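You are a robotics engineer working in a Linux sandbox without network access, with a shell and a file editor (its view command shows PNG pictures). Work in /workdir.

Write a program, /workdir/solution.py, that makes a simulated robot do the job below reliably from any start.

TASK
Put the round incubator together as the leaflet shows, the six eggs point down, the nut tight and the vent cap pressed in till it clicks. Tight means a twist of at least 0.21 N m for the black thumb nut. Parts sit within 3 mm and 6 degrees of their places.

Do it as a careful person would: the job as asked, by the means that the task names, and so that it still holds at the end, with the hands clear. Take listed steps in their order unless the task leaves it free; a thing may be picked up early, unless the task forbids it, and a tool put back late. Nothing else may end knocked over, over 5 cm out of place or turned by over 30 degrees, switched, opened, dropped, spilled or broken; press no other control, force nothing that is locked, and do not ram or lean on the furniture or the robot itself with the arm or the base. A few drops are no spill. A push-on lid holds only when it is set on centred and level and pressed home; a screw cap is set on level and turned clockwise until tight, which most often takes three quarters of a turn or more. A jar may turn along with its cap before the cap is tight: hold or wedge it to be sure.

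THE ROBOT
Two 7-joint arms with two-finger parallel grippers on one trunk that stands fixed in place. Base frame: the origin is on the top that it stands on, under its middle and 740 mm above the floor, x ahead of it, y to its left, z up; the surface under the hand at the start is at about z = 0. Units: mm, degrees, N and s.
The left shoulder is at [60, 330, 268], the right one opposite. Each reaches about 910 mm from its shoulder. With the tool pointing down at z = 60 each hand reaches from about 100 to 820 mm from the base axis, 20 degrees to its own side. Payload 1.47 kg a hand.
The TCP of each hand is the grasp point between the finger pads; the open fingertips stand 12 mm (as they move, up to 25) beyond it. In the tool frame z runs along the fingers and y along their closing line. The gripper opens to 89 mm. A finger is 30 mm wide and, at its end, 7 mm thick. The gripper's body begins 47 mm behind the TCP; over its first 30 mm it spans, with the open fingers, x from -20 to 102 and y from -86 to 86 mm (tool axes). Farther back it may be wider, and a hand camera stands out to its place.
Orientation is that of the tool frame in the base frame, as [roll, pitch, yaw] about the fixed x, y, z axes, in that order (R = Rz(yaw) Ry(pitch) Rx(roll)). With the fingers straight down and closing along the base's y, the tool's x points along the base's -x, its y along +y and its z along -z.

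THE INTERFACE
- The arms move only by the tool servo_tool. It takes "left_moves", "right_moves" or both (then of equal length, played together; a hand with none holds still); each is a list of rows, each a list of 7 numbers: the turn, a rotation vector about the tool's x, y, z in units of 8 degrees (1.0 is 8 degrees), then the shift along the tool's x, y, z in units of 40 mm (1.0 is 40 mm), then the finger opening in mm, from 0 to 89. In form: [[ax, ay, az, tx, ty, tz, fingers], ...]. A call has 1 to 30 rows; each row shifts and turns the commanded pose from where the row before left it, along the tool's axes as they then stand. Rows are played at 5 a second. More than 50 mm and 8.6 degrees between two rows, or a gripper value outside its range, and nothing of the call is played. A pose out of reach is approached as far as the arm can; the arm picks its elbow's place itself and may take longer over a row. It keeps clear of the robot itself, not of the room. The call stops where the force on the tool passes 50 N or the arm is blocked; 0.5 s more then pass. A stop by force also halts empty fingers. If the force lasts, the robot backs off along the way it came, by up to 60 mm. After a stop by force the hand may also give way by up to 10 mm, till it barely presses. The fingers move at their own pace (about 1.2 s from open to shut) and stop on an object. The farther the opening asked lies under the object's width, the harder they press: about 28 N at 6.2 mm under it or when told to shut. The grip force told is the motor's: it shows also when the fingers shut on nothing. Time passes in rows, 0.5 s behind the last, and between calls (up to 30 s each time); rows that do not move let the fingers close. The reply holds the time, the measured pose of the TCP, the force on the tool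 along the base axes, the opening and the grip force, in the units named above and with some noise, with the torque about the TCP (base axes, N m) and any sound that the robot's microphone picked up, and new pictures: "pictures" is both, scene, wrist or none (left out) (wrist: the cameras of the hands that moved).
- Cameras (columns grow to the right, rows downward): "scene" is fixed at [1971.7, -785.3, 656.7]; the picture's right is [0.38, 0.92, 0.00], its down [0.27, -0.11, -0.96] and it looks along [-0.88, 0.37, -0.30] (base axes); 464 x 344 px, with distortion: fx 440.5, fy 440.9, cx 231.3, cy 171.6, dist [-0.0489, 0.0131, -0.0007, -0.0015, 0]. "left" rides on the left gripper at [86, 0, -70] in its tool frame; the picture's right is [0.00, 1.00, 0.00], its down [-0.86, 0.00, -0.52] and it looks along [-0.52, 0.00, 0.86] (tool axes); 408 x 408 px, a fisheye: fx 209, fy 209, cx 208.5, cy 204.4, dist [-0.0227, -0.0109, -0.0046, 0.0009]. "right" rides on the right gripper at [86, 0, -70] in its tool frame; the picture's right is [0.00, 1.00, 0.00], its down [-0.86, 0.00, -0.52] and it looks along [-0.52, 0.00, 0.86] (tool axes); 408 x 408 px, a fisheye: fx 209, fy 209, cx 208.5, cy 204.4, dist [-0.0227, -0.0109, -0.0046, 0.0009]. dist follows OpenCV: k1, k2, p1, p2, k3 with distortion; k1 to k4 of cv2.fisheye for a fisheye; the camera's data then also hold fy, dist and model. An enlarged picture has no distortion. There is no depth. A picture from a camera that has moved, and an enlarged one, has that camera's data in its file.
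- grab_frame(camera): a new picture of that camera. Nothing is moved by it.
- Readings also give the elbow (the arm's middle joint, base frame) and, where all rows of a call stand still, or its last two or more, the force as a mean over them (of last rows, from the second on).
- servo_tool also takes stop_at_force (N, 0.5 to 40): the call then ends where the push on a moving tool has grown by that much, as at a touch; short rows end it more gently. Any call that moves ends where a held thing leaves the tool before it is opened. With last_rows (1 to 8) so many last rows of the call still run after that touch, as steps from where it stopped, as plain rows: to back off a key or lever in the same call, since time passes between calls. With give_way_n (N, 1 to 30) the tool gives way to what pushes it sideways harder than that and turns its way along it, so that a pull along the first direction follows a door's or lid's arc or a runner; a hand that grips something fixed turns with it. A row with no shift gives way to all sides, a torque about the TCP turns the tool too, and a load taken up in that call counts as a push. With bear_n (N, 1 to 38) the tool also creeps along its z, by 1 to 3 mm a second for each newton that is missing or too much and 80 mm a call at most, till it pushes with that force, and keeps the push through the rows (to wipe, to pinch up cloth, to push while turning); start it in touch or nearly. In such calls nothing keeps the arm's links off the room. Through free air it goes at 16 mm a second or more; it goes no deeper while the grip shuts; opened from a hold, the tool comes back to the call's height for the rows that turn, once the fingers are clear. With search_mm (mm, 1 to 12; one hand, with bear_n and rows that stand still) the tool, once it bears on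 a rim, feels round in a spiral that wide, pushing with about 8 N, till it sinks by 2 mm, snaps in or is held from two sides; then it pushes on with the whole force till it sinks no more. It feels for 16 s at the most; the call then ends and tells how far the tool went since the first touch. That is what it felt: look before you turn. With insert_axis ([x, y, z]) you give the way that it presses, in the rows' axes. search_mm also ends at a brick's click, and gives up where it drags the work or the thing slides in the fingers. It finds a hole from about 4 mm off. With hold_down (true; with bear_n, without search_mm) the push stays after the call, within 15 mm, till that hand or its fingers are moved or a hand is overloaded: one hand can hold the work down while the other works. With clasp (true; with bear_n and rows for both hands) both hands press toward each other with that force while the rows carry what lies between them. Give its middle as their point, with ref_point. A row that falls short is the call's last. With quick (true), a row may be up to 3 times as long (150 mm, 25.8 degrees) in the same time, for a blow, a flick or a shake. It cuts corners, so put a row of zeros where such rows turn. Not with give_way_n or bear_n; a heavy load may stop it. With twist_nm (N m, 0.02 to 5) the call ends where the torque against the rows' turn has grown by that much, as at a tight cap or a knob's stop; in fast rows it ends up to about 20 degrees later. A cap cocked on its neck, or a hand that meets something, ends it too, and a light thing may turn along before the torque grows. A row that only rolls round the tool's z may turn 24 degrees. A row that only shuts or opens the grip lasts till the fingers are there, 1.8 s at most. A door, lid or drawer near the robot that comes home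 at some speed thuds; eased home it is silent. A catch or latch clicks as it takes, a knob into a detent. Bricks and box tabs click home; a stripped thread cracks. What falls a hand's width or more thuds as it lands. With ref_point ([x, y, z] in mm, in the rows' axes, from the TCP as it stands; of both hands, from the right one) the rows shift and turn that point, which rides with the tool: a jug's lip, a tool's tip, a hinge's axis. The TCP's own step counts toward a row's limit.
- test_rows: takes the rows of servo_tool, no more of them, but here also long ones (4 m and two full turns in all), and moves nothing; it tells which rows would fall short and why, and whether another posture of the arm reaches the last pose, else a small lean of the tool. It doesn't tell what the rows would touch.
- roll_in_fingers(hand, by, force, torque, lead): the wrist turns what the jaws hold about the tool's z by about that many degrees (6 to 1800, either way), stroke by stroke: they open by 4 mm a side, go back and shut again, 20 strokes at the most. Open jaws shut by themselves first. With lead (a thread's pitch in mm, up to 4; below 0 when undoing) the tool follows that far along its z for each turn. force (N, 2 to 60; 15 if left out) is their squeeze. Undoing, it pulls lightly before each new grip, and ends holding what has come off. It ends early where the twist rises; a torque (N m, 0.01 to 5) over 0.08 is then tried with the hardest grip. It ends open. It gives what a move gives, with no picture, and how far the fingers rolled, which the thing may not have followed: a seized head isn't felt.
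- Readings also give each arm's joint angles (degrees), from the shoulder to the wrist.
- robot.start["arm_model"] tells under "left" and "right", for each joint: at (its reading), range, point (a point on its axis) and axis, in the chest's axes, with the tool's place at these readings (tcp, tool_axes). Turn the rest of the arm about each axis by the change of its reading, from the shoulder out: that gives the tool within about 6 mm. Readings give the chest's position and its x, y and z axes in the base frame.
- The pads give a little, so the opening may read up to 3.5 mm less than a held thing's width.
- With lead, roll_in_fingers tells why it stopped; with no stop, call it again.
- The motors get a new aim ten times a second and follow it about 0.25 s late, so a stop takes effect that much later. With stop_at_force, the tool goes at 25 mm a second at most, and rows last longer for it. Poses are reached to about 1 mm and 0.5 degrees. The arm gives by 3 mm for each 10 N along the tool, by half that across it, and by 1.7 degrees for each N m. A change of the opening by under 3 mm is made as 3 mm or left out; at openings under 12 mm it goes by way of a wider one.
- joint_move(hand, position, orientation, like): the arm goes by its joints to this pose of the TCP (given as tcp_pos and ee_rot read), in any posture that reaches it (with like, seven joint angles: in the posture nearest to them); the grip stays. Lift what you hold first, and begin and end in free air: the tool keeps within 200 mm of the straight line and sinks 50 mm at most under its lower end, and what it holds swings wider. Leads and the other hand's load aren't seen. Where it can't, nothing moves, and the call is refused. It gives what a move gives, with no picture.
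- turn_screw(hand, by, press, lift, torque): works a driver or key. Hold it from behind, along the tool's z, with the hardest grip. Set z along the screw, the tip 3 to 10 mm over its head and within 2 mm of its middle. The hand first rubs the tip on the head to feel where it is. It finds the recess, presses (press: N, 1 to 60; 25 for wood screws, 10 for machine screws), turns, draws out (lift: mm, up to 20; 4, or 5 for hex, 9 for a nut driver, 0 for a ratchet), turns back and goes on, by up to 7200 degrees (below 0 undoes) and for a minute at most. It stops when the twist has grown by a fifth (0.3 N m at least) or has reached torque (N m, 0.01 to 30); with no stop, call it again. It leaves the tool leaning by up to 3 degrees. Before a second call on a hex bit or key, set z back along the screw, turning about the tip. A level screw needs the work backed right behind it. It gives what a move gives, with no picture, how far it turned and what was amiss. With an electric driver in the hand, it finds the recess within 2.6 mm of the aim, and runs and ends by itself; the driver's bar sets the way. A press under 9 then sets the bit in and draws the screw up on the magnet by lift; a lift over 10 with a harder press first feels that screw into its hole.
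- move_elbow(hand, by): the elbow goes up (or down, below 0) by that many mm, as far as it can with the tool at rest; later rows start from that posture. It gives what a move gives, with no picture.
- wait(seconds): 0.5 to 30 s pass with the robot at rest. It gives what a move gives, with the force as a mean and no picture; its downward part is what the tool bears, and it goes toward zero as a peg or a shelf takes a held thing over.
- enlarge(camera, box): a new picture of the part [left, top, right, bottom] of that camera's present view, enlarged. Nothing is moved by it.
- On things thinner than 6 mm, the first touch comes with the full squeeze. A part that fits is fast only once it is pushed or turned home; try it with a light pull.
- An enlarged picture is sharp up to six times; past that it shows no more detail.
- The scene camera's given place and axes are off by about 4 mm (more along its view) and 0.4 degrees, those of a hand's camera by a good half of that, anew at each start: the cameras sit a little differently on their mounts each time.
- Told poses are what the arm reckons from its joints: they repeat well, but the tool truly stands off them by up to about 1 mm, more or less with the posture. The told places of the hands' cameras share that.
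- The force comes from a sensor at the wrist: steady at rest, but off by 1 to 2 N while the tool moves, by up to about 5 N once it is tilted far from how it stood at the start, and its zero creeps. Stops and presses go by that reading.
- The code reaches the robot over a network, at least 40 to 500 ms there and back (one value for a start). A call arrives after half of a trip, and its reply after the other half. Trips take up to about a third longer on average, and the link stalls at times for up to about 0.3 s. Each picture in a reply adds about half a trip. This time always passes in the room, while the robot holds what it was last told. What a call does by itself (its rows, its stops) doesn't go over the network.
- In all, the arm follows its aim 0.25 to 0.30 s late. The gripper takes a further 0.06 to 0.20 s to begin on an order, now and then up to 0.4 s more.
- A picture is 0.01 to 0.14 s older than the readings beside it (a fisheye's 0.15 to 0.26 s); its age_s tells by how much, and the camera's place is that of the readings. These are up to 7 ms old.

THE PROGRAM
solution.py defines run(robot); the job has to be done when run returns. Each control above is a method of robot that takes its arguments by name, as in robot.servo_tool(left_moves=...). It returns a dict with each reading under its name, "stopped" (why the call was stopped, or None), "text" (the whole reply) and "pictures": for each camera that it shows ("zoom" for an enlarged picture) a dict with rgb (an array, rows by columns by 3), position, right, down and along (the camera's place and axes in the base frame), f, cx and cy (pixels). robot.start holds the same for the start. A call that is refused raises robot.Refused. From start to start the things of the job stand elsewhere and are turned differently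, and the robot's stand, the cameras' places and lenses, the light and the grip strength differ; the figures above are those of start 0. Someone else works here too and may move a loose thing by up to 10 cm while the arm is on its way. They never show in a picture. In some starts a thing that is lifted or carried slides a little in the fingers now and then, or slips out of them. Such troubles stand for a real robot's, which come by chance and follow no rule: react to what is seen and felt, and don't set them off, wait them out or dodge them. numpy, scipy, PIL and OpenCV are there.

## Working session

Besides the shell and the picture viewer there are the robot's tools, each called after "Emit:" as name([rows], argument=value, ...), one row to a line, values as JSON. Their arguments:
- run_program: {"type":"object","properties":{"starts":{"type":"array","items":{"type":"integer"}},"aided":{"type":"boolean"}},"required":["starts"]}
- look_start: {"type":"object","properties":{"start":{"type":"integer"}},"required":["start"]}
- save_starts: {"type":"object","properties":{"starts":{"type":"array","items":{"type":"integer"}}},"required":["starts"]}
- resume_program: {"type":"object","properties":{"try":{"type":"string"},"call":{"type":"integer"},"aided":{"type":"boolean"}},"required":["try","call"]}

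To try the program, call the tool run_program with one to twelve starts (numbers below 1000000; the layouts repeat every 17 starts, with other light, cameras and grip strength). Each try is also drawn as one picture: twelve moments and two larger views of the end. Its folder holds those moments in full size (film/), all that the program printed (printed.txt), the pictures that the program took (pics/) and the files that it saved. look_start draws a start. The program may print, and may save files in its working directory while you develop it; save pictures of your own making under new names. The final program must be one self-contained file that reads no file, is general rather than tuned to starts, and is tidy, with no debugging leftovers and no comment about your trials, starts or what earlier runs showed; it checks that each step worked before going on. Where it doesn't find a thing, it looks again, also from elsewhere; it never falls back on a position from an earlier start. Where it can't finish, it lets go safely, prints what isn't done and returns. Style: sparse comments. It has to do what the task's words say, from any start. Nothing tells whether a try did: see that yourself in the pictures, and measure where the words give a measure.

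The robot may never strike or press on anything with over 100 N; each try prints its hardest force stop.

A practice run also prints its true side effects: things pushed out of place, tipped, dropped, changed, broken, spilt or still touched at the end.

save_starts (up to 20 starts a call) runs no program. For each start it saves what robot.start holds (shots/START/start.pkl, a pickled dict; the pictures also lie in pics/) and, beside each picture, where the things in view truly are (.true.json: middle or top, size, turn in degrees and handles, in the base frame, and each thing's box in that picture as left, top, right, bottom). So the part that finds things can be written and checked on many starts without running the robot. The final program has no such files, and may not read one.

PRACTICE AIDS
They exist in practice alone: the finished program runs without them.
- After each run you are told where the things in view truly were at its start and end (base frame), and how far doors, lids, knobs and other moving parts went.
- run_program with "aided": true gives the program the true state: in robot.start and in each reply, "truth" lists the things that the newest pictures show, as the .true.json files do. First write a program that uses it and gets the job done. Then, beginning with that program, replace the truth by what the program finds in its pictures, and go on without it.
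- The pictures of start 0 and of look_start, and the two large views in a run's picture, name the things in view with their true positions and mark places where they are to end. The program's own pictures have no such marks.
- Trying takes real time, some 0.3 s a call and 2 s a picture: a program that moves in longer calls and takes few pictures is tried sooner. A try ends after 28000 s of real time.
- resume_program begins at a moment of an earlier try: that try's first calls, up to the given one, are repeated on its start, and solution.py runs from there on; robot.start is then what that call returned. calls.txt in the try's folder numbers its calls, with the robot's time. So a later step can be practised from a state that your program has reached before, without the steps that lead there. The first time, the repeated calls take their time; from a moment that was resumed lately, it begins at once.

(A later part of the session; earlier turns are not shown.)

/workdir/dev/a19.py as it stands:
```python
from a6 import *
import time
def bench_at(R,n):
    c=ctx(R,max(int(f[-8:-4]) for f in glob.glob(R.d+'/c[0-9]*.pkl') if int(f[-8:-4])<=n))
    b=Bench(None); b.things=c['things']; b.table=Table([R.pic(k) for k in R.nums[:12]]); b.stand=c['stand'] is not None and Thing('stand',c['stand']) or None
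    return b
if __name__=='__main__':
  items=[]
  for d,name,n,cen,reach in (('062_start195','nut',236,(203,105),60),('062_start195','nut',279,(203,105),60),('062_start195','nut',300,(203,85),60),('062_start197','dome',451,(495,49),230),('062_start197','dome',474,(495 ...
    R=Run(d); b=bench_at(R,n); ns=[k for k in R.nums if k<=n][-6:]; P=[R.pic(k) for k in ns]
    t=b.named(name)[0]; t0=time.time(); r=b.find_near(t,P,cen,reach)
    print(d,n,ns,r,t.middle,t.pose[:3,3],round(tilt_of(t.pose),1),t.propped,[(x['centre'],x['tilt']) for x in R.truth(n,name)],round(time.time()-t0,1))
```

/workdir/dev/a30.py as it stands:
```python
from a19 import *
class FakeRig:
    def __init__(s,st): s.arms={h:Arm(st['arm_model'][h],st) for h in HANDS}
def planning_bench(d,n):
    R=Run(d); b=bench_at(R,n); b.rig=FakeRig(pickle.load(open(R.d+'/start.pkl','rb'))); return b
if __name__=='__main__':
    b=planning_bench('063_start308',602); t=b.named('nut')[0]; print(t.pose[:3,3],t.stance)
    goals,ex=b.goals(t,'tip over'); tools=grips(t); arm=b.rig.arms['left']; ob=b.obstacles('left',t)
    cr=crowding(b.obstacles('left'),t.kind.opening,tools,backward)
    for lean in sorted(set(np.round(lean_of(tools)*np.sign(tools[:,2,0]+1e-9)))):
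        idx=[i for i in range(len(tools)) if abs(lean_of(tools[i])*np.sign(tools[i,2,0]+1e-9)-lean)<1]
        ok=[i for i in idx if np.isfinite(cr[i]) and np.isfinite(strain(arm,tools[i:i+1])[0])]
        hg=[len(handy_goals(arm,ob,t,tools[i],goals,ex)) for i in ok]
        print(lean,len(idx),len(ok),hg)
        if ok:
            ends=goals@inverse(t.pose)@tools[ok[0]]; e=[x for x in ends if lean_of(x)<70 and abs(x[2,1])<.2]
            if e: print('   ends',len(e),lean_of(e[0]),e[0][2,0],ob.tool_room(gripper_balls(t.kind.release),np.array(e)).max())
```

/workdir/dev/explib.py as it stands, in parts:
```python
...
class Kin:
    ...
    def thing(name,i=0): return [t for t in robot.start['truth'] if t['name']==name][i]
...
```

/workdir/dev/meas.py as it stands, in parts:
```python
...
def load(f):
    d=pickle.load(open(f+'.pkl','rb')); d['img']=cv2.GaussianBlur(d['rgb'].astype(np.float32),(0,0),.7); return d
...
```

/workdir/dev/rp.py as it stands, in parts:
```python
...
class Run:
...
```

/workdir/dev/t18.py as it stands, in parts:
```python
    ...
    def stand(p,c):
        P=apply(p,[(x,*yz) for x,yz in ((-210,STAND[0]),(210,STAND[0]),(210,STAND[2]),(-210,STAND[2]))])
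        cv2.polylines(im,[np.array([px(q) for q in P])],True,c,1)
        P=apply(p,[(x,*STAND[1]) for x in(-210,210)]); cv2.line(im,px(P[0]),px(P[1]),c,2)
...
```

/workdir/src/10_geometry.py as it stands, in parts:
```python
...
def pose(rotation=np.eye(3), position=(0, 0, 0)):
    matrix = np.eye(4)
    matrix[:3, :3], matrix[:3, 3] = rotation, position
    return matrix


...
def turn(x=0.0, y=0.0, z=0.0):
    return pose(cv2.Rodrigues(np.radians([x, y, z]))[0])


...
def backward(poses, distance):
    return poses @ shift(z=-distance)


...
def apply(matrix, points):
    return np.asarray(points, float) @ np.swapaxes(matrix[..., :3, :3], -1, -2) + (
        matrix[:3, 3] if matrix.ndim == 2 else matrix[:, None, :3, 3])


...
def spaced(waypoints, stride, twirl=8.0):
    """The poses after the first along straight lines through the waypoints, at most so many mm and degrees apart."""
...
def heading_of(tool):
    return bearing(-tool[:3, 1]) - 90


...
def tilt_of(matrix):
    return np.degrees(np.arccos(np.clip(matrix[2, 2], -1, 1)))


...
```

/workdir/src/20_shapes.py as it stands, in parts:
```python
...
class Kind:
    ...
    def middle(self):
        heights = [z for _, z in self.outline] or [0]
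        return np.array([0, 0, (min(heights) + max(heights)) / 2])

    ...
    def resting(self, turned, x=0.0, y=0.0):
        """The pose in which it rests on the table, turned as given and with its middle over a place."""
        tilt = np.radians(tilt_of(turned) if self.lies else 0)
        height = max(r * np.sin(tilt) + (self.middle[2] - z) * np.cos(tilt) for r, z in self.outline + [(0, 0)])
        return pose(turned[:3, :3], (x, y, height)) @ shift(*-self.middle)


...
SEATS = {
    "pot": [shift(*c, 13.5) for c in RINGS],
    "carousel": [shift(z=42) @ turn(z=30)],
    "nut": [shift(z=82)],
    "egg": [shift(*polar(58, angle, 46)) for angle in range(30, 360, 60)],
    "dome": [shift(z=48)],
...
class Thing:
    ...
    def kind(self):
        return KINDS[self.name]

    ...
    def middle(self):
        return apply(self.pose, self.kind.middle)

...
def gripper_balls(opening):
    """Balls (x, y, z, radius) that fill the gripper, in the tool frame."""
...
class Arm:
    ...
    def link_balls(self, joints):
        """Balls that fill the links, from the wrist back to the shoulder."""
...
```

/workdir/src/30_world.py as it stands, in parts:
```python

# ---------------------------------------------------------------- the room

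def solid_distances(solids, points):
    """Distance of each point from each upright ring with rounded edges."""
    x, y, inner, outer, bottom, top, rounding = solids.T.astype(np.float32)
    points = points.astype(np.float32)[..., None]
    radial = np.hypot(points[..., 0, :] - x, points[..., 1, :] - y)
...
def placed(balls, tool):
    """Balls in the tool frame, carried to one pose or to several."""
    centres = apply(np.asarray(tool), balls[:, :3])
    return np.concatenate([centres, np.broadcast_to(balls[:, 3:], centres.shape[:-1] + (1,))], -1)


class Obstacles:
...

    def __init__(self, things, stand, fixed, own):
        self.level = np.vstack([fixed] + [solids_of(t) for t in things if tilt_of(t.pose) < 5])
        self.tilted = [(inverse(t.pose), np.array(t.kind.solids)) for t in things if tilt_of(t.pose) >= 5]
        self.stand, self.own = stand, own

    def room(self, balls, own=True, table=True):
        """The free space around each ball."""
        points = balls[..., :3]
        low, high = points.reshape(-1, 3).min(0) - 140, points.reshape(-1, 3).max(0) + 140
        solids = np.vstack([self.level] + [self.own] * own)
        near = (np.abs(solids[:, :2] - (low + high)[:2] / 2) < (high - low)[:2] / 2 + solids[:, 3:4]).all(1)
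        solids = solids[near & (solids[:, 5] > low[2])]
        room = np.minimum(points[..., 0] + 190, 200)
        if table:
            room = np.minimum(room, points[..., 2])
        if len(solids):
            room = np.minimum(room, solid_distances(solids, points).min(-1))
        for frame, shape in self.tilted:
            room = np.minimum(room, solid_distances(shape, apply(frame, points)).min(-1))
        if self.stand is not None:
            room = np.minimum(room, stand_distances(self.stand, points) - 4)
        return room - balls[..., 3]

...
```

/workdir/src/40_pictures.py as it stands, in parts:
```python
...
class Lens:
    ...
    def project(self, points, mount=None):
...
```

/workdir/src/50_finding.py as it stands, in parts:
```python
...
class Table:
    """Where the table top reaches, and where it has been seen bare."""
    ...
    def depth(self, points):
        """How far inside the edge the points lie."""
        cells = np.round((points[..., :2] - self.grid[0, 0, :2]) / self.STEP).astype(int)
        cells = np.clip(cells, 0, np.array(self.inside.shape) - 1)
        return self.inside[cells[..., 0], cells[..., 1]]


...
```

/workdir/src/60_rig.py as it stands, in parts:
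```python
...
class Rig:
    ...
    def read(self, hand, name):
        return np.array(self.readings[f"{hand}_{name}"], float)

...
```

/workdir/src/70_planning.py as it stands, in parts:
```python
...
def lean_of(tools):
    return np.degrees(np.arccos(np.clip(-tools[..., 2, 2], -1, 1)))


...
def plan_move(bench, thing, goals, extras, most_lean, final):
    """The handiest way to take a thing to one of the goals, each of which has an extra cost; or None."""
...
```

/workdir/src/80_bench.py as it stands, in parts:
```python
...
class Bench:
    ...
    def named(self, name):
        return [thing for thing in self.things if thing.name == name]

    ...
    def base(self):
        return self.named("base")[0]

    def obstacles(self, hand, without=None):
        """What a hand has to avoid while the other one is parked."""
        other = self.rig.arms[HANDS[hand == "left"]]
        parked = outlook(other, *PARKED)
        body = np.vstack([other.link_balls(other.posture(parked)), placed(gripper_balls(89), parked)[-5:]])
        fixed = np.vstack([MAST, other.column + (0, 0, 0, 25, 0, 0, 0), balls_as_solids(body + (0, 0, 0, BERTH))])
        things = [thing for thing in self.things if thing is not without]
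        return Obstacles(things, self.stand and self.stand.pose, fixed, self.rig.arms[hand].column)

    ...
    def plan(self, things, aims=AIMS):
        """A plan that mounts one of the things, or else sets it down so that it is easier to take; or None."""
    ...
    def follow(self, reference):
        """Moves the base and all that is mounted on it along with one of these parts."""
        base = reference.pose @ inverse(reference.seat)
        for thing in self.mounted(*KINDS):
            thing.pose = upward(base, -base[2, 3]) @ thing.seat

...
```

```bash
cd /workdir; cp final_candidate_081.py solution.py; cut -c1-260 runs/085_start1038/log.txt | head -90
```

```text
1495.6 #39 stock [('base', [474.0, 48.0], 0), ('pot', [474.0, 100.0], 0), ('pot', [429.0, 22.0], 0), ('pot', [519.0, 22.0], 0), ('carousel', [474.0, 48.0], 0), ('nut', [474.0, 48.0], 0), ('egg', [445.0, 98.0], 0), ('egg', [416.0, 48.0], 0), ('egg', [503.0, -2.
1516.2 #52 !! calibrate the base is not where it was seen
1537.6 #67 calibrate left [0.47 0.45 0.68] [-1.04  3.06  2.44  0.56 -0.3  -0.05] [474.9  39.5   0. ] tilt 0.0 yaw 89.9
1537.6 #67   propped 12 egg 0.58 [447.7  91.5  46.7] tilt 2.1 yaw 89.9
1537.6 #67   propped 12 egg 0.6 [419.4  45.   46.6] tilt 3.6 yaw 90.1
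1537.6 #67   propped 12 egg 0.64 [501.9  -6.5  45.5] tilt 3.1 yaw 89.9
1537.6 #67   propped 12 egg 0.56 [532.1  41.2  45.4] tilt 3.5 yaw 90.1
1537.6 #67   propped 12 egg 0.59 [506.1  90.9  46.1] tilt 3.1 yaw 89.9
1537.6 #67 refined [('base', [475.0, 40.0], 0), ('pot', [464.0, 86.0], 0), ('pot', [418.0, 8.0], 0), ('pot', [509.0, -3.0], 0), ('carousel', [476.0, 43.0], 0), ('nut', [475.0, 43.0], 0), ('egg', [448.0, 91.0], 2), ('egg', [419.0, 45.0], 4), ('egg', [502.0, -6.
1537.6 #67 !! no plan [('egg', array([  66.74, -242.17,   20.94]))]
1537.6 #67 PUSH egg [  66.74 -242.17   20.94] ('right', array([ 134.36, -224.05,   20.94]))
1574.0 #80       truth hatching egg [117.0, -255.0, 20.0] tilt 84 yaw 152.0
1574.0 #80   examine 1 egg 0.83 [ 125.6 -227.1   18.2] tilt 84.3 yaw -26.2 moved [11.55 17.56 18.23]
1574.0 #80   glimpse egg True [ 125.6 -227.1   18.2] tilt 84.3 yaw -26.2
1574.0 #80   find_again egg [ 125.6 -227.1   18.2] tilt 84.3 yaw -26.2
1574.0 #80 PLAN egg right [ 125.6 -227.1   18.2] tilt 84.3 yaw -26.2 lean 44 heading 62 -> [ 304.9 -257.2   18.2] tilt 84.3 yaw 33.8 relay
1577.4 #82     test right hand would fall short: row 5 (row 5: the arm would meet the robot's body; short by 7.0 mm and 1.0 degrees; another posture of the arm reaches the last pose)
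1577.4 #82 !! take the right arm cannot go the planned way
1577.4 #82 PLAN egg right [ 125.6 -227.1   18.2] tilt 84.3 yaw -26.2 lean 44 heading 65 -> [ 318.3 -252.7   18.2] tilt 84.3 yaw 3.8 relay
1582.5 #86   examine 1 egg 0.81 [ 129.4 -228.2   19. ] tilt 86.0 yaw -26.2 moved [ 3.71 -1.14  0.82]
1582.5 #86   examine 1 egg 0.79 [ 129.4 -227.9   19.3] tilt 86.6 yaw -26.2 moved [0.08 0.29 0.27]
1582.5 #86   book egg False
1582.5 #86   take False 60.2 0.0
1582.5 #86 PLAN egg right [ 129.4 -227.9   19.3] tilt 86.6 yaw -26.2 lean 44 heading 65 -> [ 318.3 -252.6   19.3] tilt 86.6 yaw 3.8 relay
1586.2 #89   examine 2 egg 0.82 [ 129.  -228.9   18.7] tilt 85.3 yaw -26.2 moved [-0.47 -0.99 -0.6 ]
1591.6 #92   measure egg [0.87 0.47] [ 128.6 -229.6   18.7] tilt 85.3 yaw -26.2 moved [-0.37 -0.72  0.  ]
1593.7 #93   take True 41.6 19.0
1597.4 #94       truth hatching egg [320.0, -282.0, 54.0] tilt 109 yaw -166.0
1597.4 #95   hold [0.94] [ 1.08 -0.78 -1.28  0.   -0.21  0.  ] width 41.6
1600.9 #97       truth hatching egg [322.0, -282.0, 25.0] tilt 110 yaw -166.0
1605.5 #101     servo_tool {'stop_at_force': 3} stopped: stopped in row 3 (right hand): touch heard: None
1605.5 #101       truth hatching egg [322.0, -282.0, 22.0] tilt 110 yaw -166.0
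1605.5 #101   lower [0.36 0.07 1.18] [0.5 0.7 0.5]
1606.8 #102       truth hatching egg [321.0, -275.0, 21.0] tilt 91 yaw -171.0
1608.0 #103       truth hatching egg [321.0, -272.0, 21.0] tilt 84 yaw -173.0
1608.0 #103 PLAN egg right [ 318.6 -252.5   19.3] tilt 86.6 yaw 3.8 lean 30 heading -86 -> [ 380. -260.    0.] tilt 0.0 yaw 45.0 relay
1616.2 #107     servo_tool {} stopped: stopped in row 7 (right hand): the force on the tool passed its limit at 50 N (the readings are from after the stop) heard: None
1616.2 #107 !! take the right hand did not get through: stopped in row 7 (right hand): the force on the tool passed its limit at 50 N (the readings are from after the stop); the commanded pose is now the measured one
1616.2 #107 PLAN egg right [ 318.6 -252.5   19.3] tilt 86.6 yaw 3.8 lean 42 heading -266 -> [ 320. -280.    0.] tilt 0.0 yaw 0.0 relay
1625.4 #111     servo_tool {} stopped: stopped in row 7 (right hand): the force on the tool passed its limit at 50 N (the readings are from after the stop) heard: None
1625.4 #111 !! take the right hand did not get through: stopped in row 7 (right hand): the force on the tool passed its limit at 50 N (the readings are from after the stop); the commanded pose is now the measured one
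1625.4 #111 PLAN egg right [ 318.6 -252.5   19.3] tilt 86.6 yaw 3.8 lean 61 heading -267 -> [ 320. -280.    0.] tilt 0.0 yaw 15.0 relay
1627.0 #113     servo_tool {} stopped: stopped in row 2 (right hand): the force on the tool passed its limit at 50 N (the readings are from after the stop) heard: None
1627.0 #113 !! take the right hand did not get through: stopped in row 2 (right hand): the force on the tool passed its limit at 50 N (the readings are from after the stop); the commanded pose is now the measured one
1627.0 #113 PLAN egg right [ 318.6 -252.5   19.3] tilt 86.6 yaw 3.8 lean 33 heading -87 -> [ 320. -280.    0.] tilt 0.0 yaw 45.0 relay
1636.3 #117     servo_tool {} stopped: stopped in row 7 (right hand): the force on the tool passed its limit at 50 N (the readings are from after the stop) heard: None
1636.3 #117 !! take the right hand did not get through: stopped in row 7 (right hand): the force on the tool passed its limit at 50 N (the readings are from after the stop); the commanded pose is now the measured one
1636.3 #117 PLAN egg right [ 318.6 -252.5   19.3] tilt 86.6 yaw 3.8 lean 44 heading -85 -> [ 380. -260.    0.] tilt 0.0 yaw 30.0 relay
1638.4 #119     servo_tool {} stopped: stopped in row 3 (right hand): the force on the tool passed its limit at 77 N (the readings are from after the stop) heard: None
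1638.4 #119 !! take the right hand did not get through: stopped in row 3 (right hand): the force on the tool passed its limit at 77 N (the readings are from after the stop); the commanded pose is now the measured one
1638.4 #119 PLAN egg right [ 318.6 -252.5   19.3] tilt 86.6 yaw 3.8 lean 44 heading -267 -> [ 320. -280.    0.] tilt 0.0 yaw 15.0 relay
1647.5 #123     servo_tool {} stopped: stopped in row 7 (right hand): the force on the tool passed its limit at 50 N (the readings are from after the stop) heard: None
1647.5 #123 !! take the right hand did not get through: stopped in row 7 (right hand): the force on the tool passed its limit at 50 N (the readings are from after the stop); the commanded pose is now the measured one
1647.5 #123 PLAN egg right [ 318.6 -252.5   19.3] tilt 86.6 yaw 3.8 lean 44 heading -87 -> [ 320. -280.    0.] tilt 0.0 yaw 45.0 relay
1656.5 #127     servo_tool {} stopped: stopped in row 6 (right hand): the force on the tool passed its limit at 50 N (the readings are from after the stop) heard: None
1656.5 #127 !! take the right hand did not get through: stopped in row 6 (right hand): the force on the tool passed its limit at 50 N (the readings are from after the stop); the commanded pose is now the measured one
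1656.5 #127 PLAN egg right [ 318.6 -252.5   19.3] tilt 86.6 yaw 3.8 lean 60 heading -266 -> [ 320. -280.    0.] tilt 0.0 yaw 0.0 relay
1665.9 #131     servo_tool {} stopped: stopped in row 7 (right hand): the force on the tool passed its limit at 50 N (the readings are from after the stop) heard: None
1665.9 #131 !! take the right hand did not get through: stopped in row 7 (right hand): the force on the tool passed its limit at 50 N (the readings are from after the stop); the commanded pose is now the measured one
1665.9 #131 PLAN egg right [ 318.6 -252.5   19.3] tilt 86.6 yaw 3.8 lean 38 heading -87 -> [ 320. -280.    0.] tilt 0.0 yaw 45.0 relay
1675.4 #135     servo_tool {} stopped: stopped in row 7 (right hand): the force on the tool passed its limit at 67 N (the readings are from after the stop) heard: None
1675.4 #135 !! take the right hand did not get through: stopped in row 7 (right hand): the force on the tool passed its limit at 67 N (the readings are from after the stop); the commanded pose is now the measured one
1675.4 #135 PLAN egg right [ 318.6 -252.5   19.3] tilt 86.6 yaw 3.8 lean 48 heading -266 -> [ 320. -280.    0.] tilt 0.0 yaw 0.0 relay
1684.7 #139     servo_tool {} stopped: stopped in row 7 (right hand): the force on the tool passed its limit at 50 N (the readings are from after the stop) heard: None
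1684.7 #139 !! take the right hand did not get through: stopped in row 7 (right hand): the force on the tool passed its limit at 50 N (the readings are from after the stop); the commanded pose is now the measured one
```

View /workdir/runs/085_start1038/film.png

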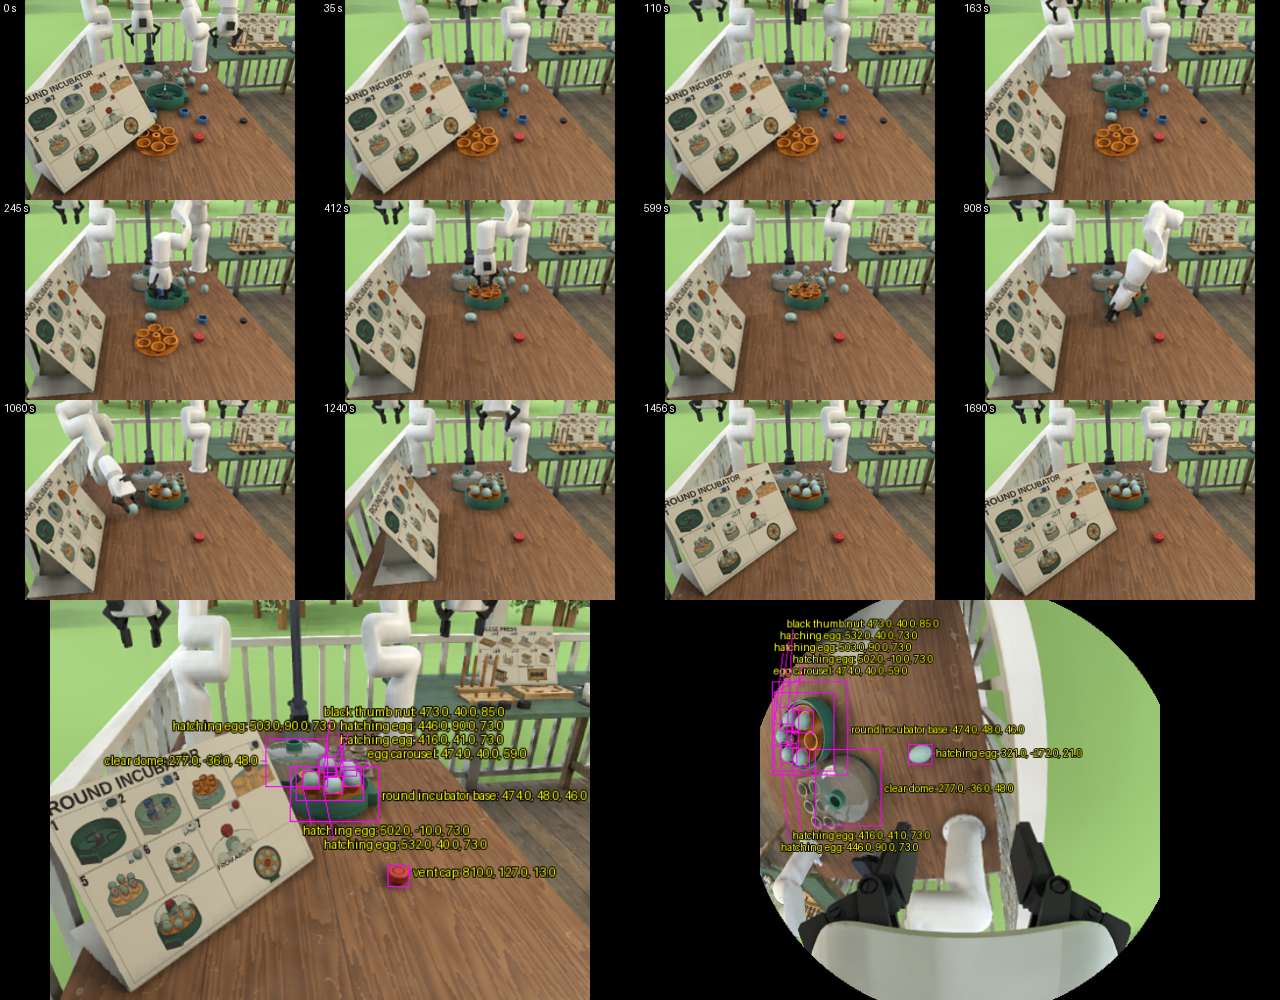

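```bash
cd /workdir; grep -n "^class Table" -A42 src/50_finding.py; grep -n "def link_balls" -A22 src/20_shapes.py; grep -n "def project" -A16 src/40_pictures.py; cat dev/rp.py | head -50
cat > dev/g4.py <<'EOF'
from a30 import *
R=Run('085_start1038'); ns=R.nums[:12]; print(ns)
ims=[cv2.resize(pickle.load(open(R.d+f'/p{n:04d}.pkl','rb'))['rgb'][...,::-1],(612,612)) for n in (ns[6],ns[8],ns[11])]
for n in (ns[6],ns[8],ns[11]):
    v=pickle.load(open(R.d+f'/p{n:04d}.pkl','rb')); print(n,v['position'],v['right'],v['down'],v['along'])
cv2.imwrite('/tmp/r.png',np.hstack(ims))
EOF
cd dev; python g4.py
```

```text
5:class Table:
6-    """Where the table top reaches, and where it has been seen bare."""
7-    STEP = 5
8-
9-    def __init__(self, pictures):
10-        self.grid = plane((-300, -1000), (1400, 1000), self.STEP, 0)
11-        views = sum(p.sample(p.share("table") * p.clear, p.project(self.grid)) > 0.6 for p in pictures)
12-        bare = cv2.morphologyEx(np.uint8(views >= 2), cv2.MORPH_OPEN, np.ones((7, 7)))
13-        _, patches, sizes, _ = cv2.connectedComponentsWithStats(bare)
14-        if len(sizes) < 2:
15-            raise Trouble("the table is not in sight")
16-        top = np.zeros_like(bare)
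17-        cv2.fillConvexPoly(top, cv2.convexHull(cv2.findNonZero(np.uint8(patches == 1 + np.argmax(sizes[1:, 4])))), 1)
18-        self.bare = views >= 1
19-        inward, outward = (cv2.distanceTransform(area, cv2.DIST_L2, 5) for area in (top, 1 - top))
20-        self.inside = self.STEP * (inward - outward)
21-
22-    def depth(self, points):
23-        """How far inside the edge the points lie."""
24-        cells = np.round((points[..., :2] - self.grid[0, 0, :2]) / self.STEP).astype(int)
25-        cells = np.clip(cells, 0, np.array(self.inside.shape) - 1)
26-        return self.inside[cells[..., 0], cells[..., 1]]
27-
28-
29-def stand_points(spacing):
30-    """Points on the stand's board and foot, and rows of a point and its tangent along their edges."""
31-    across = np.linspace(-STAND_HALF_WIDTH, STAND_HALF_WIDTH, round(420 / spacing) + 1)
32-    faces, edges = [], []
33-    for end in STAND[1:]:
34-        side = np.linspace(STAND[0], end, round(norm(end - STAND[0]) / spacing) + 1)
35-        along = np.r_[0, end - STAND[0]] / norm(end - STAND[0])
36-        faces += [(x, *yz) for x in across for yz in side]
37-        edges += [(x, *yz, *along) for x in across[[0, -1]] for yz in side[1:-1]]
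38-        edges += [(x, *yz, 1, 0, 0) for x in across[1:-1] for yz in side[[0, -1]]]
39-    return np.array(faces), np.array(edges)
40-
41-
42-def fit_stand(stand, pictures):
43-    """Fits the stand with its lowest corner on the table; gives a score for the edges that are met."""
44-    shares = []
45-    for reaches, colour in ((7, 6), "ground"), ((8, 6, 5), None), ((5, 4), None):
46-        stand.pose = upward(stand.pose, -apply(stand.pose, stand_points(50)[0])[:, 2].min())
47-        shares.append(fit(stand, pictures, freedoms(5, 5, 0, 2, 2, 2), reaches, colour))
224:    def link_balls(self, joints):
225-        """Balls that fill the links, from the wrist back to the shoulder."""
226-        points, axes, _ = self.forward(joints)
227-        shoulder, elbow, wrist, flange = points[[0, 3, 4, 6]]
228-        up = axes[4] * np.sign(axes[4] @ (elbow - wrist))
229-        back = axes[6] * np.sign(axes[6] @ (wrist - flange))
230-        aside = axes * self.sense
231-        balls = [(*(flange + back * d), 46) for d in (35, 85)] + [(*wrist, 60)]
232-        balls += [(*(wrist + up * d - aside[5] * out), 44) for d, out in ((0, 58), (55, 62), (110, 58), (160, 36))]
233-        balls += [(*(wrist + up * d), 50) for d in (180, 240)] + [(*elbow, 85), (*(elbow - aside[3] * 70), 62)]
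234-        balls += [(*(points[2] + (shoulder - points[2]) * s), 65) for s in (0.1, 0.35, 0.6, 0.85)]
235-        balls += [(*(shoulder + (points[2] - shoulder) * s + aside[1] * out), 62) for s, out in ((0.35, 60), (0, 75))]
236-        return np.array(balls)
30:    def project(self, points, mount=None):
31-        data = self.data
32-        x, y, z = np.moveaxis(apply(inverse(self.frame(mount)), points), -1, 0)
33-        off_axis = np.maximum(np.hypot(x, y), 1e-6)
34-        angle = np.arctan2(off_axis, z)
35-        if data.get("model") == "fisheye":
36-            angle = np.minimum(angle, 1.4)
37-            radius = angle * np.polyval([*data["dist"][::-1], 1], angle ** 2)
38-        else:
39-            radius = np.tan(np.minimum(angle, 1.2))
40-            if data.get("dist") is not None:
41-                radius = radius * np.polyval([*data["dist"][1::-1], 1], np.minimum(radius, 1) ** 2)
42-        scale = radius / off_axis
43-        return np.stack([data["cx"] + data["f"] * x * scale, data["cy"] + data.get("fy", data["f"]) * y * scale], -1)
44-
45-    def scale(self, points):
46-        """Pixels to the millimetre."""
"""replay helpers for runs with dbg logging"""
from pics import *
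import re,sys
class Run:
    def __init__(s,d):
        s.d=d if d.startswith('/') else '/workdir/runs/'+d
        s.start=pickle.load(open(s.d+'/start.pkl','rb')); s.arms={h:Arm(s.start['arm_model'][h],s.start) for h in HANDS}
        s.eyes={h:Eye() for h in('left','right','scene')}; s.log=open(s.d+'/log.txt').read()
        for h,m in re.findall(r'calibrate (\w+) \[[^\]]*\] \[([^\]]*)\]',s.log): s.eyes[h].mount=np.array(m.split(),float)
        s.nums=sorted(int(f[-8:-4]) for f in glob.glob(s.d+'/p[0-9]*.pkl'))
        for n in s.nums[:12]:
            p=s.pic(n)
            if p.wide: p.learn_cast()
    def raw(s,n): return pickle.load(open(f'{s.d}/p{n:04d}.pkl','rb'))
    def pic(s,n):
        v=s.raw(n); st=v['state']; h=v['hand']
        if v.get('dist') is not None: return mkpic(v,s.eyes,s.arms)
        p=Picture(v,s.eyes[h],tool_of(st,h)); p.name=v['name']; p.hide_gripper(tool_of(st,h),st[h+'_gripper_width']); return p
    def truth(s,n,name=None): return [t for t in s.raw(n)['state'].get('truth',[]) if name is None or name in t['name']]
def ctx(R,n):
    c=pickle.load(open(f'{R.d}/c{n:04d}.pkl','rb')); c['things']=[Thing(a,b,s) for a,b,s in c['things']]; return c
def cases(R):
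    out=[]
    for f in sorted(glob.glob(R.d+'/c[0-9]*.pkl')):
        n=int(f[-8:-4]); c=ctx(R,n); c['n']=n; out.append(c)
    return out
NAMES={v:k for k,v in SHORT.items()}
def true_thing(R,n,name,near):
    L=[t for t in R.truth(n) if t['name']==NAMES[name]]
    if not L: return None
    t=min(L,key=lambda t:norm(np.array(t['centre'])-near[:3,3])); c=np.array(t['centre'],float)
    h={'pot':12.5,'egg':27.2,'carousel':17,'nut':9,'dome':47.5,'cap':13,'base':46}[name]
    if name=='base': return Thing(name,shift(*(c[:2]-polar(8,t['yaw']-90)[:2]))@turn(z=t['yaw']-90)),t
    return Thing(name,shift(*c)@turn(z=t['yaw'])@shift(z=-h)),t
def sheet(items,cols=4,size=480,out='/tmp/a.png'):
    ims=[]
    for p,things,label in items:
        im=overlay(p,things); cv2.putText(im,label,(8,30),0,1.0,(0,255,0),2); ims.append(im)
    grid(ims,cols,size,out)Traceback (most recent call last):
  File "/workdir/dev/g4.py", line 2, in <module>
    R=Run('085_start1038'); ns=R.nums[:12]; print(ns)
  File "/workdir/dev/rp.py", line 7, in __init__
    s.start=pickle.load(open(s.d+'/start.pkl','rb')); s.arms={h:Arm(s.start['arm_model'][h],s.start) for h in HANDS}
                        ~~~~^^^^^^^^^^^^^^^^^^^^^^^
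FileNotFoundError: [Errno 2] No such file or directory: '/workdir/runs/085_start1038/start.pkl'
```

View /tmp/r.png

```text
The path /tmp/r.png does not exist. Please provide a valid path.
```

```bash
cd /workdir; cp shots/1038/start.pkl runs/085_start1038/; cat > dev/g4.py <<'EOF'
from a30 import *
R=Run('085_start1038'); ns=R.nums[:12]; P=[R.pic(n) for n in ns]; T=Table(P)
print('depth',[(y,float(T.depth(np.array([320.,y,0])))) for y in (-500,-450,-430,-400,400,450)])
ys=np.arange(-800,-380,4.); zs=np.arange(500,-200,-4.); xs=np.arange(200,600,20.)
G=np.stack(np.meshgrid(xs,ys,zs,indexing='ij'),-1); W=[];V=[]
for n,p in list(zip(ns,P))[6:]:
    rgb=R.raw(n)['rgb'].astype(np.float32); uv=p.project(G.reshape(-1,3)); i=np.clip(uv.round().astype(int),0,407); c=rgb[i[:,1],i[:,0]]
    ok=(np.hypot(uv[:,0]-208,uv[:,1]-204)<200)&(p.clear[i[:,1],i[:,0]]>0.5)
    white=(c.min(1)>0.75*c.max(1))&(c.max(1)>110)
    W.append((white&ok).reshape(G.shape[:3])); V.append(ok.reshape(G.shape[:3]))
h=np.sum(W,(0,1))/np.maximum(np.sum(V,(0,1)),1)*(np.sum(V,(0,1))>25)
im=cv2.resize(cv2.applyColorMap(np.uint8(255*h.T**2),cv2.COLORMAP_JET),None,fx=3.5,fy=3.5,interpolation=0)
for y in range(-800,-380,100): cv2.putText(im,'|%d'%y,(int((y+800)/4*3.5),15),0,.45,(255,255,255),1)
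for z in range(400,-200,-100): cv2.putText(im,'_%d'%z,(0,int((500-z)/4*3.5)),0,.45,(255,255,255),1)
ims=[cv2.resize(R.raw(n)['rgb'][...,::-1],(im.shape[0],)*2) for n in (ns[6],ns[11])]
cv2.imwrite('/tmp/r.png',np.hstack(ims+[im]))
EOF
cd dev; python g4.py
```

```text
depth [(-500, -85.0), (-450, -35.0), (-430, -15.0), (-400, 20.0), (400, 30.0), (450, -25.0)]
```

View /tmp/r.png

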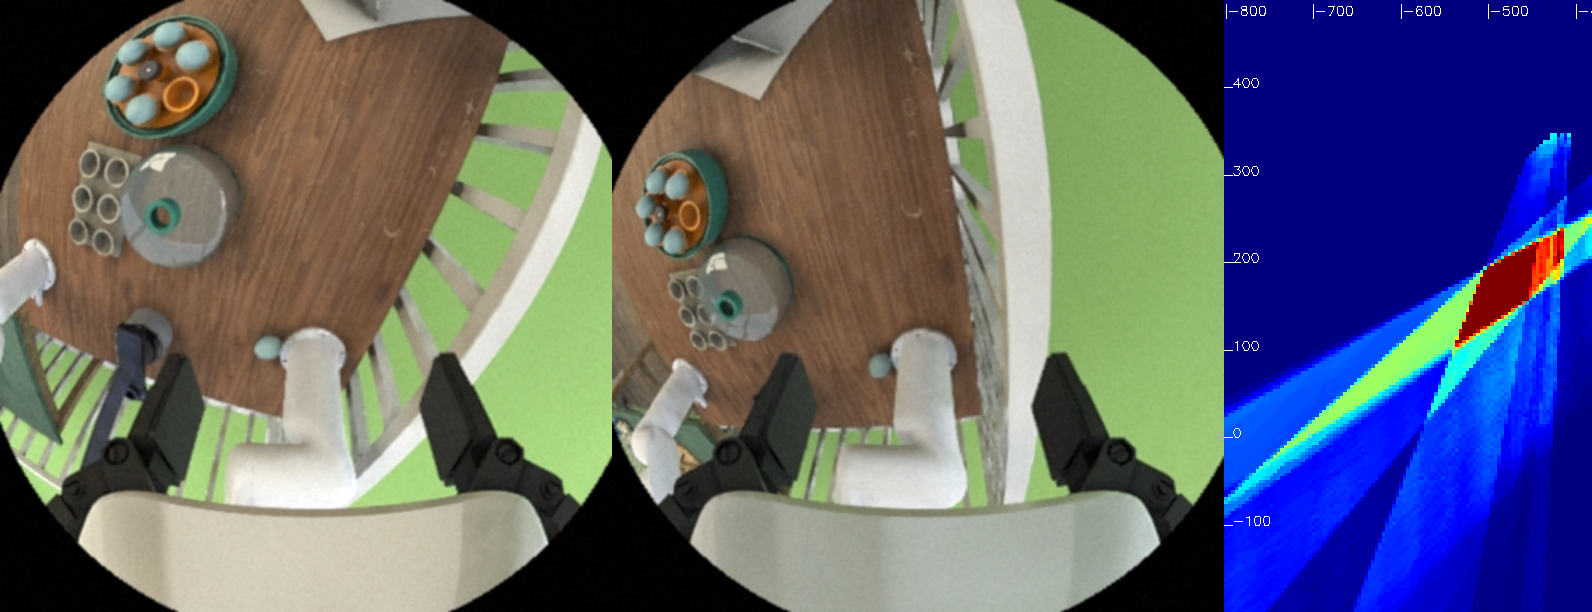

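```bash
cd /workdir; python - <<'EOF'
p='src/30_world.py'; s=open(p).read()
s=s.replace('''    def __init__(self, things, stand, fixed, own):
''','''    def __init__(self, things, stand, top, fixed, own):
''').replace("        self.stand, self.own = stand, own\n","        self.stand, self.top, self.own = stand, top, own\n")
s=s.replace('''            room = np.minimum(room, points[..., 2])
''','''            room = np.minimum(room, points[..., 2])
        if table and self.top:
            room = np.minimum(room, np.maximum(self.top.depth(points) + RAILING[0], points[..., 2] - RAILING[1]))
''')
s=s.replace('''# ---------------------------------------------------------------- the room

''','''# ---------------------------------------------------------------- the room

RAILING = (30, 210)     # a railing may stand this far beyond any edge of the table, and this high


''')
open(p,'w').write(s)
p='src/80_bench.py'; s=open(p).read()
s=s.replace("self.stand and self.stand.pose, fixed,","self.stand and self.stand.pose, self.table, fixed,")
open(p,'w').write(s)
EOF
cat > dev/g5.py <<'EOF'
from a30 import *
import sys
G=plan_move.__globals__
b=planning_bench('085_start1038',102); t=[e for e in b.named('egg') if e.seat is None][0]
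t.pose=t.kind.resting(turn(z=-86.2)@turn(y=86.6),320,-280); print(t.pose[:3,3],t.middle)
def rail(balls):
    return (np.hypot(np.maximum(np.abs(balls[...,1]+485)-35,0),np.maximum(balls[...,2]-198,0))-balls[...,3]).min()
for R_ in ((3000,0),(30,210)):
    G['RAILING']=R_; t.refused=[]; print(R_)
    for k in range(4):
        p=b.plan([t]); g=t.pose@p.grasp; path=spaced([p.entry[0],backward(g,75)],20); arm=b.rig.arms[p.hand]
        J=arm.follow(p.entry[1],path)
        print('  ',p.hand,round(float(lean_of(g))),round(heading_of(g)),'goal',apply(p.goal,t.kind.middle).round(),round(tilt_of(p.goal)),'rail room: gripper',round(rail(placed(gripper_balls(60),np.array(path)))),'arm',round(rail(np.array([arm.link_balls(j)[:9] for j in J]))))
        t.refused.append((p.hand,g))
G['RAILING']=(30,210); t.refused=[]
for k in range(5):
    p=b.plan([t]); print('chain',p.hand,round(float(lean_of(t.pose@p.grasp))),apply(p.goal,t.kind.middle).round(),round(tilt_of(p.goal)),p.final); t.pose=p.goal
    if p.final: break
EOF
cat > dev/g6.py <<'EOF'
from a30 import *
import sys
G=plan_move.__globals__
runs={}
for d in sorted(glob.glob('/workdir/runs/0[5-7]*_start*')):
    cs=sorted(glob.glob(d+'/c[0-9]*.pkl'))
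    if cs and os.path.exists(d+'/start.pkl') and 'calibrate left' in open(d+'/log.txt').read() and len(cs)>40: runs[int(d.split('start')[1])%17]=(d,int(cs[0][-8:-4]))
def dd(p): return p and (p.hand,round(float(lean_of(p.thing.pose@p.grasp))),round(heading_of(p.thing.pose@p.grasp)),p.final,len(p.path))
for L in sorted(runs)[int(sys.argv[1])::2]:
    b=planning_bench(*runs[L]); out=[]; same=0
    for t in b.things:
        dep=float(b.table.depth(t.middle))
        if t.seat is None and t.name in SEATS and dep<200:
            r=[]
            for R_ in ((3000,0),(30,210)):
                G['RAILING']=R_; r.append(dd(b.plan([t])))
            if r[0]!=r[1] or not r[1]: out.append((t.name,t.middle.round()[:2],dep,*r))
            else: same+=1
    print(L,os.path.basename(runs[L][0]),'base depth',float(b.table.depth(b.base.middle)),'least',min(float(b.table.depth(t.middle)) for t in b.things),'same',same,out,flush=True)
EOF
sed -i '2a import os' dev/g6.py; cd dev; export OMP_NUM_THREADS=1 OPENBLAS_NUM_THREADS=1; timeout 60 python g5.py; (timeout 150 python g6.py 0 > /tmp/g60 2>&1 & timeout 150 python g6.py 1 > /tmp/g61 2>&1; wait); cat /tmp/g60 /tmp/g61
```

```text
[ 318.18 -252.63   19.31] [ 320.   -280.     20.94]
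(3000, 0)
   right 30 -86 goal [ 380. -260.   27.] 0 rail room: gripper -11 arm 25
   right 42 -266 goal [ 320. -280.   27.] 0 rail room: gripper -33 arm -15
   right 61 -267 goal [ 320. -280.   27.] 0 rail room: gripper -44 arm -46
   right 33 -87 goal [ 320. -280.   27.] 0 rail room: gripper -10 arm 20
(30, 210)
   right 0 -266 goal [ 380. -260.   21.] 87 rail room: gripper 110 arm 145
   right 0 -86 goal [ 380. -260.   21.] 87 rail room: gripper 58 arm 145
   left 6 -86 goal [ 320. -280.   21.] 87 rail room: gripper 73 arm 172
   right 42 -86 goal [ 440. -220.   21.] 87 rail room: gripper 183 arm 296
chain right 0 [ 380. -260.   21.] 87 False
chain right 30 [ 380. -260.   27.] 0 False
chain right 0 [446. -11.  73.] 0 True
0 062_start204 base depth 375.0 least 100.0 same 5 []
2 065_start223 base depth 380.0 least 130.0 same 4 []
4 065_start225 base depth 380.0 least 105.0 same 3 []
6 073_start1009 base depth 345.0 least 100.0 same 6 []
8 073_start1011 base depth 405.0 least 100.0 same 5 []
10 073_start1013 base depth 375.0 least 85.0 same 2 []
12 074_start1015 base depth 380.0 least 113.93798828125 same 2 []
14 074_start1017 base depth 360.0 least 105.0 same 3 []
16 074_start1019 base depth 371.00018310546875 least 129.98446655273438 same 5 []
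1 074_start1021 base depth 385.0 least 65.0 same 2 []
3 068_start326 base depth 310.5814208984375 least 89.9224853515625 same 3 [('dome', array([211., -90.]), 89.9224853515625, ('right', 0, 60, True, 16), ('left', 0, -75, True, 16)), ('cap', array([ 468., -154.]), 156.7984619140625, ('right', 0, 30, True, 14), ('left', 0, -45, True, 14)), ('egg', array([365., -98.]), 153.78297424316406, ('right', 0, 30, True, 7), ('left', 0, -60, True, 7))]
5 065_start226 base depth 383.93798828125 least 90.0 same 4 []
7 073_start1010 base depth 380.0 least 126.968994140625 same 3 []
9 073_start1012 base depth 255.0 least 135.0 same 3 []
11 073_start1014 base depth 325.0 least 135.0 same 2 []
13 074_start1016 base depth 395.0 least 105.0 same 5 []
15 074_start1018 base depth 210.0 least 100.0 same 4 []
```

```bash
cd /workdir/dev; cat > g7.py <<'EOF'
from a30 import *
import os
ims=[]; ds=[d for d in sorted(glob.glob('/workdir/runs/0[4-7]*_start*')) if os.path.exists(d+'/start.pkl') and len(glob.glob(d+'/c[0-9]*.pkl'))>40 and len(glob.glob(d+'/p00[0-4]*.pkl'))>=12]
sel={}
for d in ds: sel.setdefault(int(d.split('start')[1])%17,[]).append(d)
ds=[v[-1] for k,v in sorted(sel.items())]+sel[3][-4:-1]
for d in ds:
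    R=Run(d); T=Table([R.pic(k) for k in R.nums[:12]]); c=ctx(R,int(sorted(glob.glob(d+'/c[0-9]*.pkl'))[0][-8:-4]))
    im=np.dstack([(T.inside>0)*120,T.bare*200,T.bare*0]).astype(np.uint8); px=lambda p:(int((p[1]+1000)/5),int((p[0]+300)/5))
    for y in (-330,330): cv2.circle(im,px((60,y)),13,(0,0,255),1)
    for t in c['things']: cv2.circle(im,px(t.middle),3,(255,255,255),-1)
    if c['stand'] is not None: cv2.polylines(im,[np.array([px(p) for p in apply(c['stand'],[(-210,-96,0),(210,-96,0),(210,96,0),(-210,96,0)])])],True,(0,255,255))
    cv2.putText(im,f"{int(d.split('start')[1])%17} {os.path.basename(d)}",(3,14),0,.5,(255,255,255),1); ims.append(im)
while len(ims)%5: ims.append(0*ims[0])
cv2.imwrite('/tmp/r.png',np.vstack([np.hstack(ims[i:i+5]) for i in range(0,len(ims),5)]))
EOF
timeout 100 python g7.py
```

```text
(no output)
```

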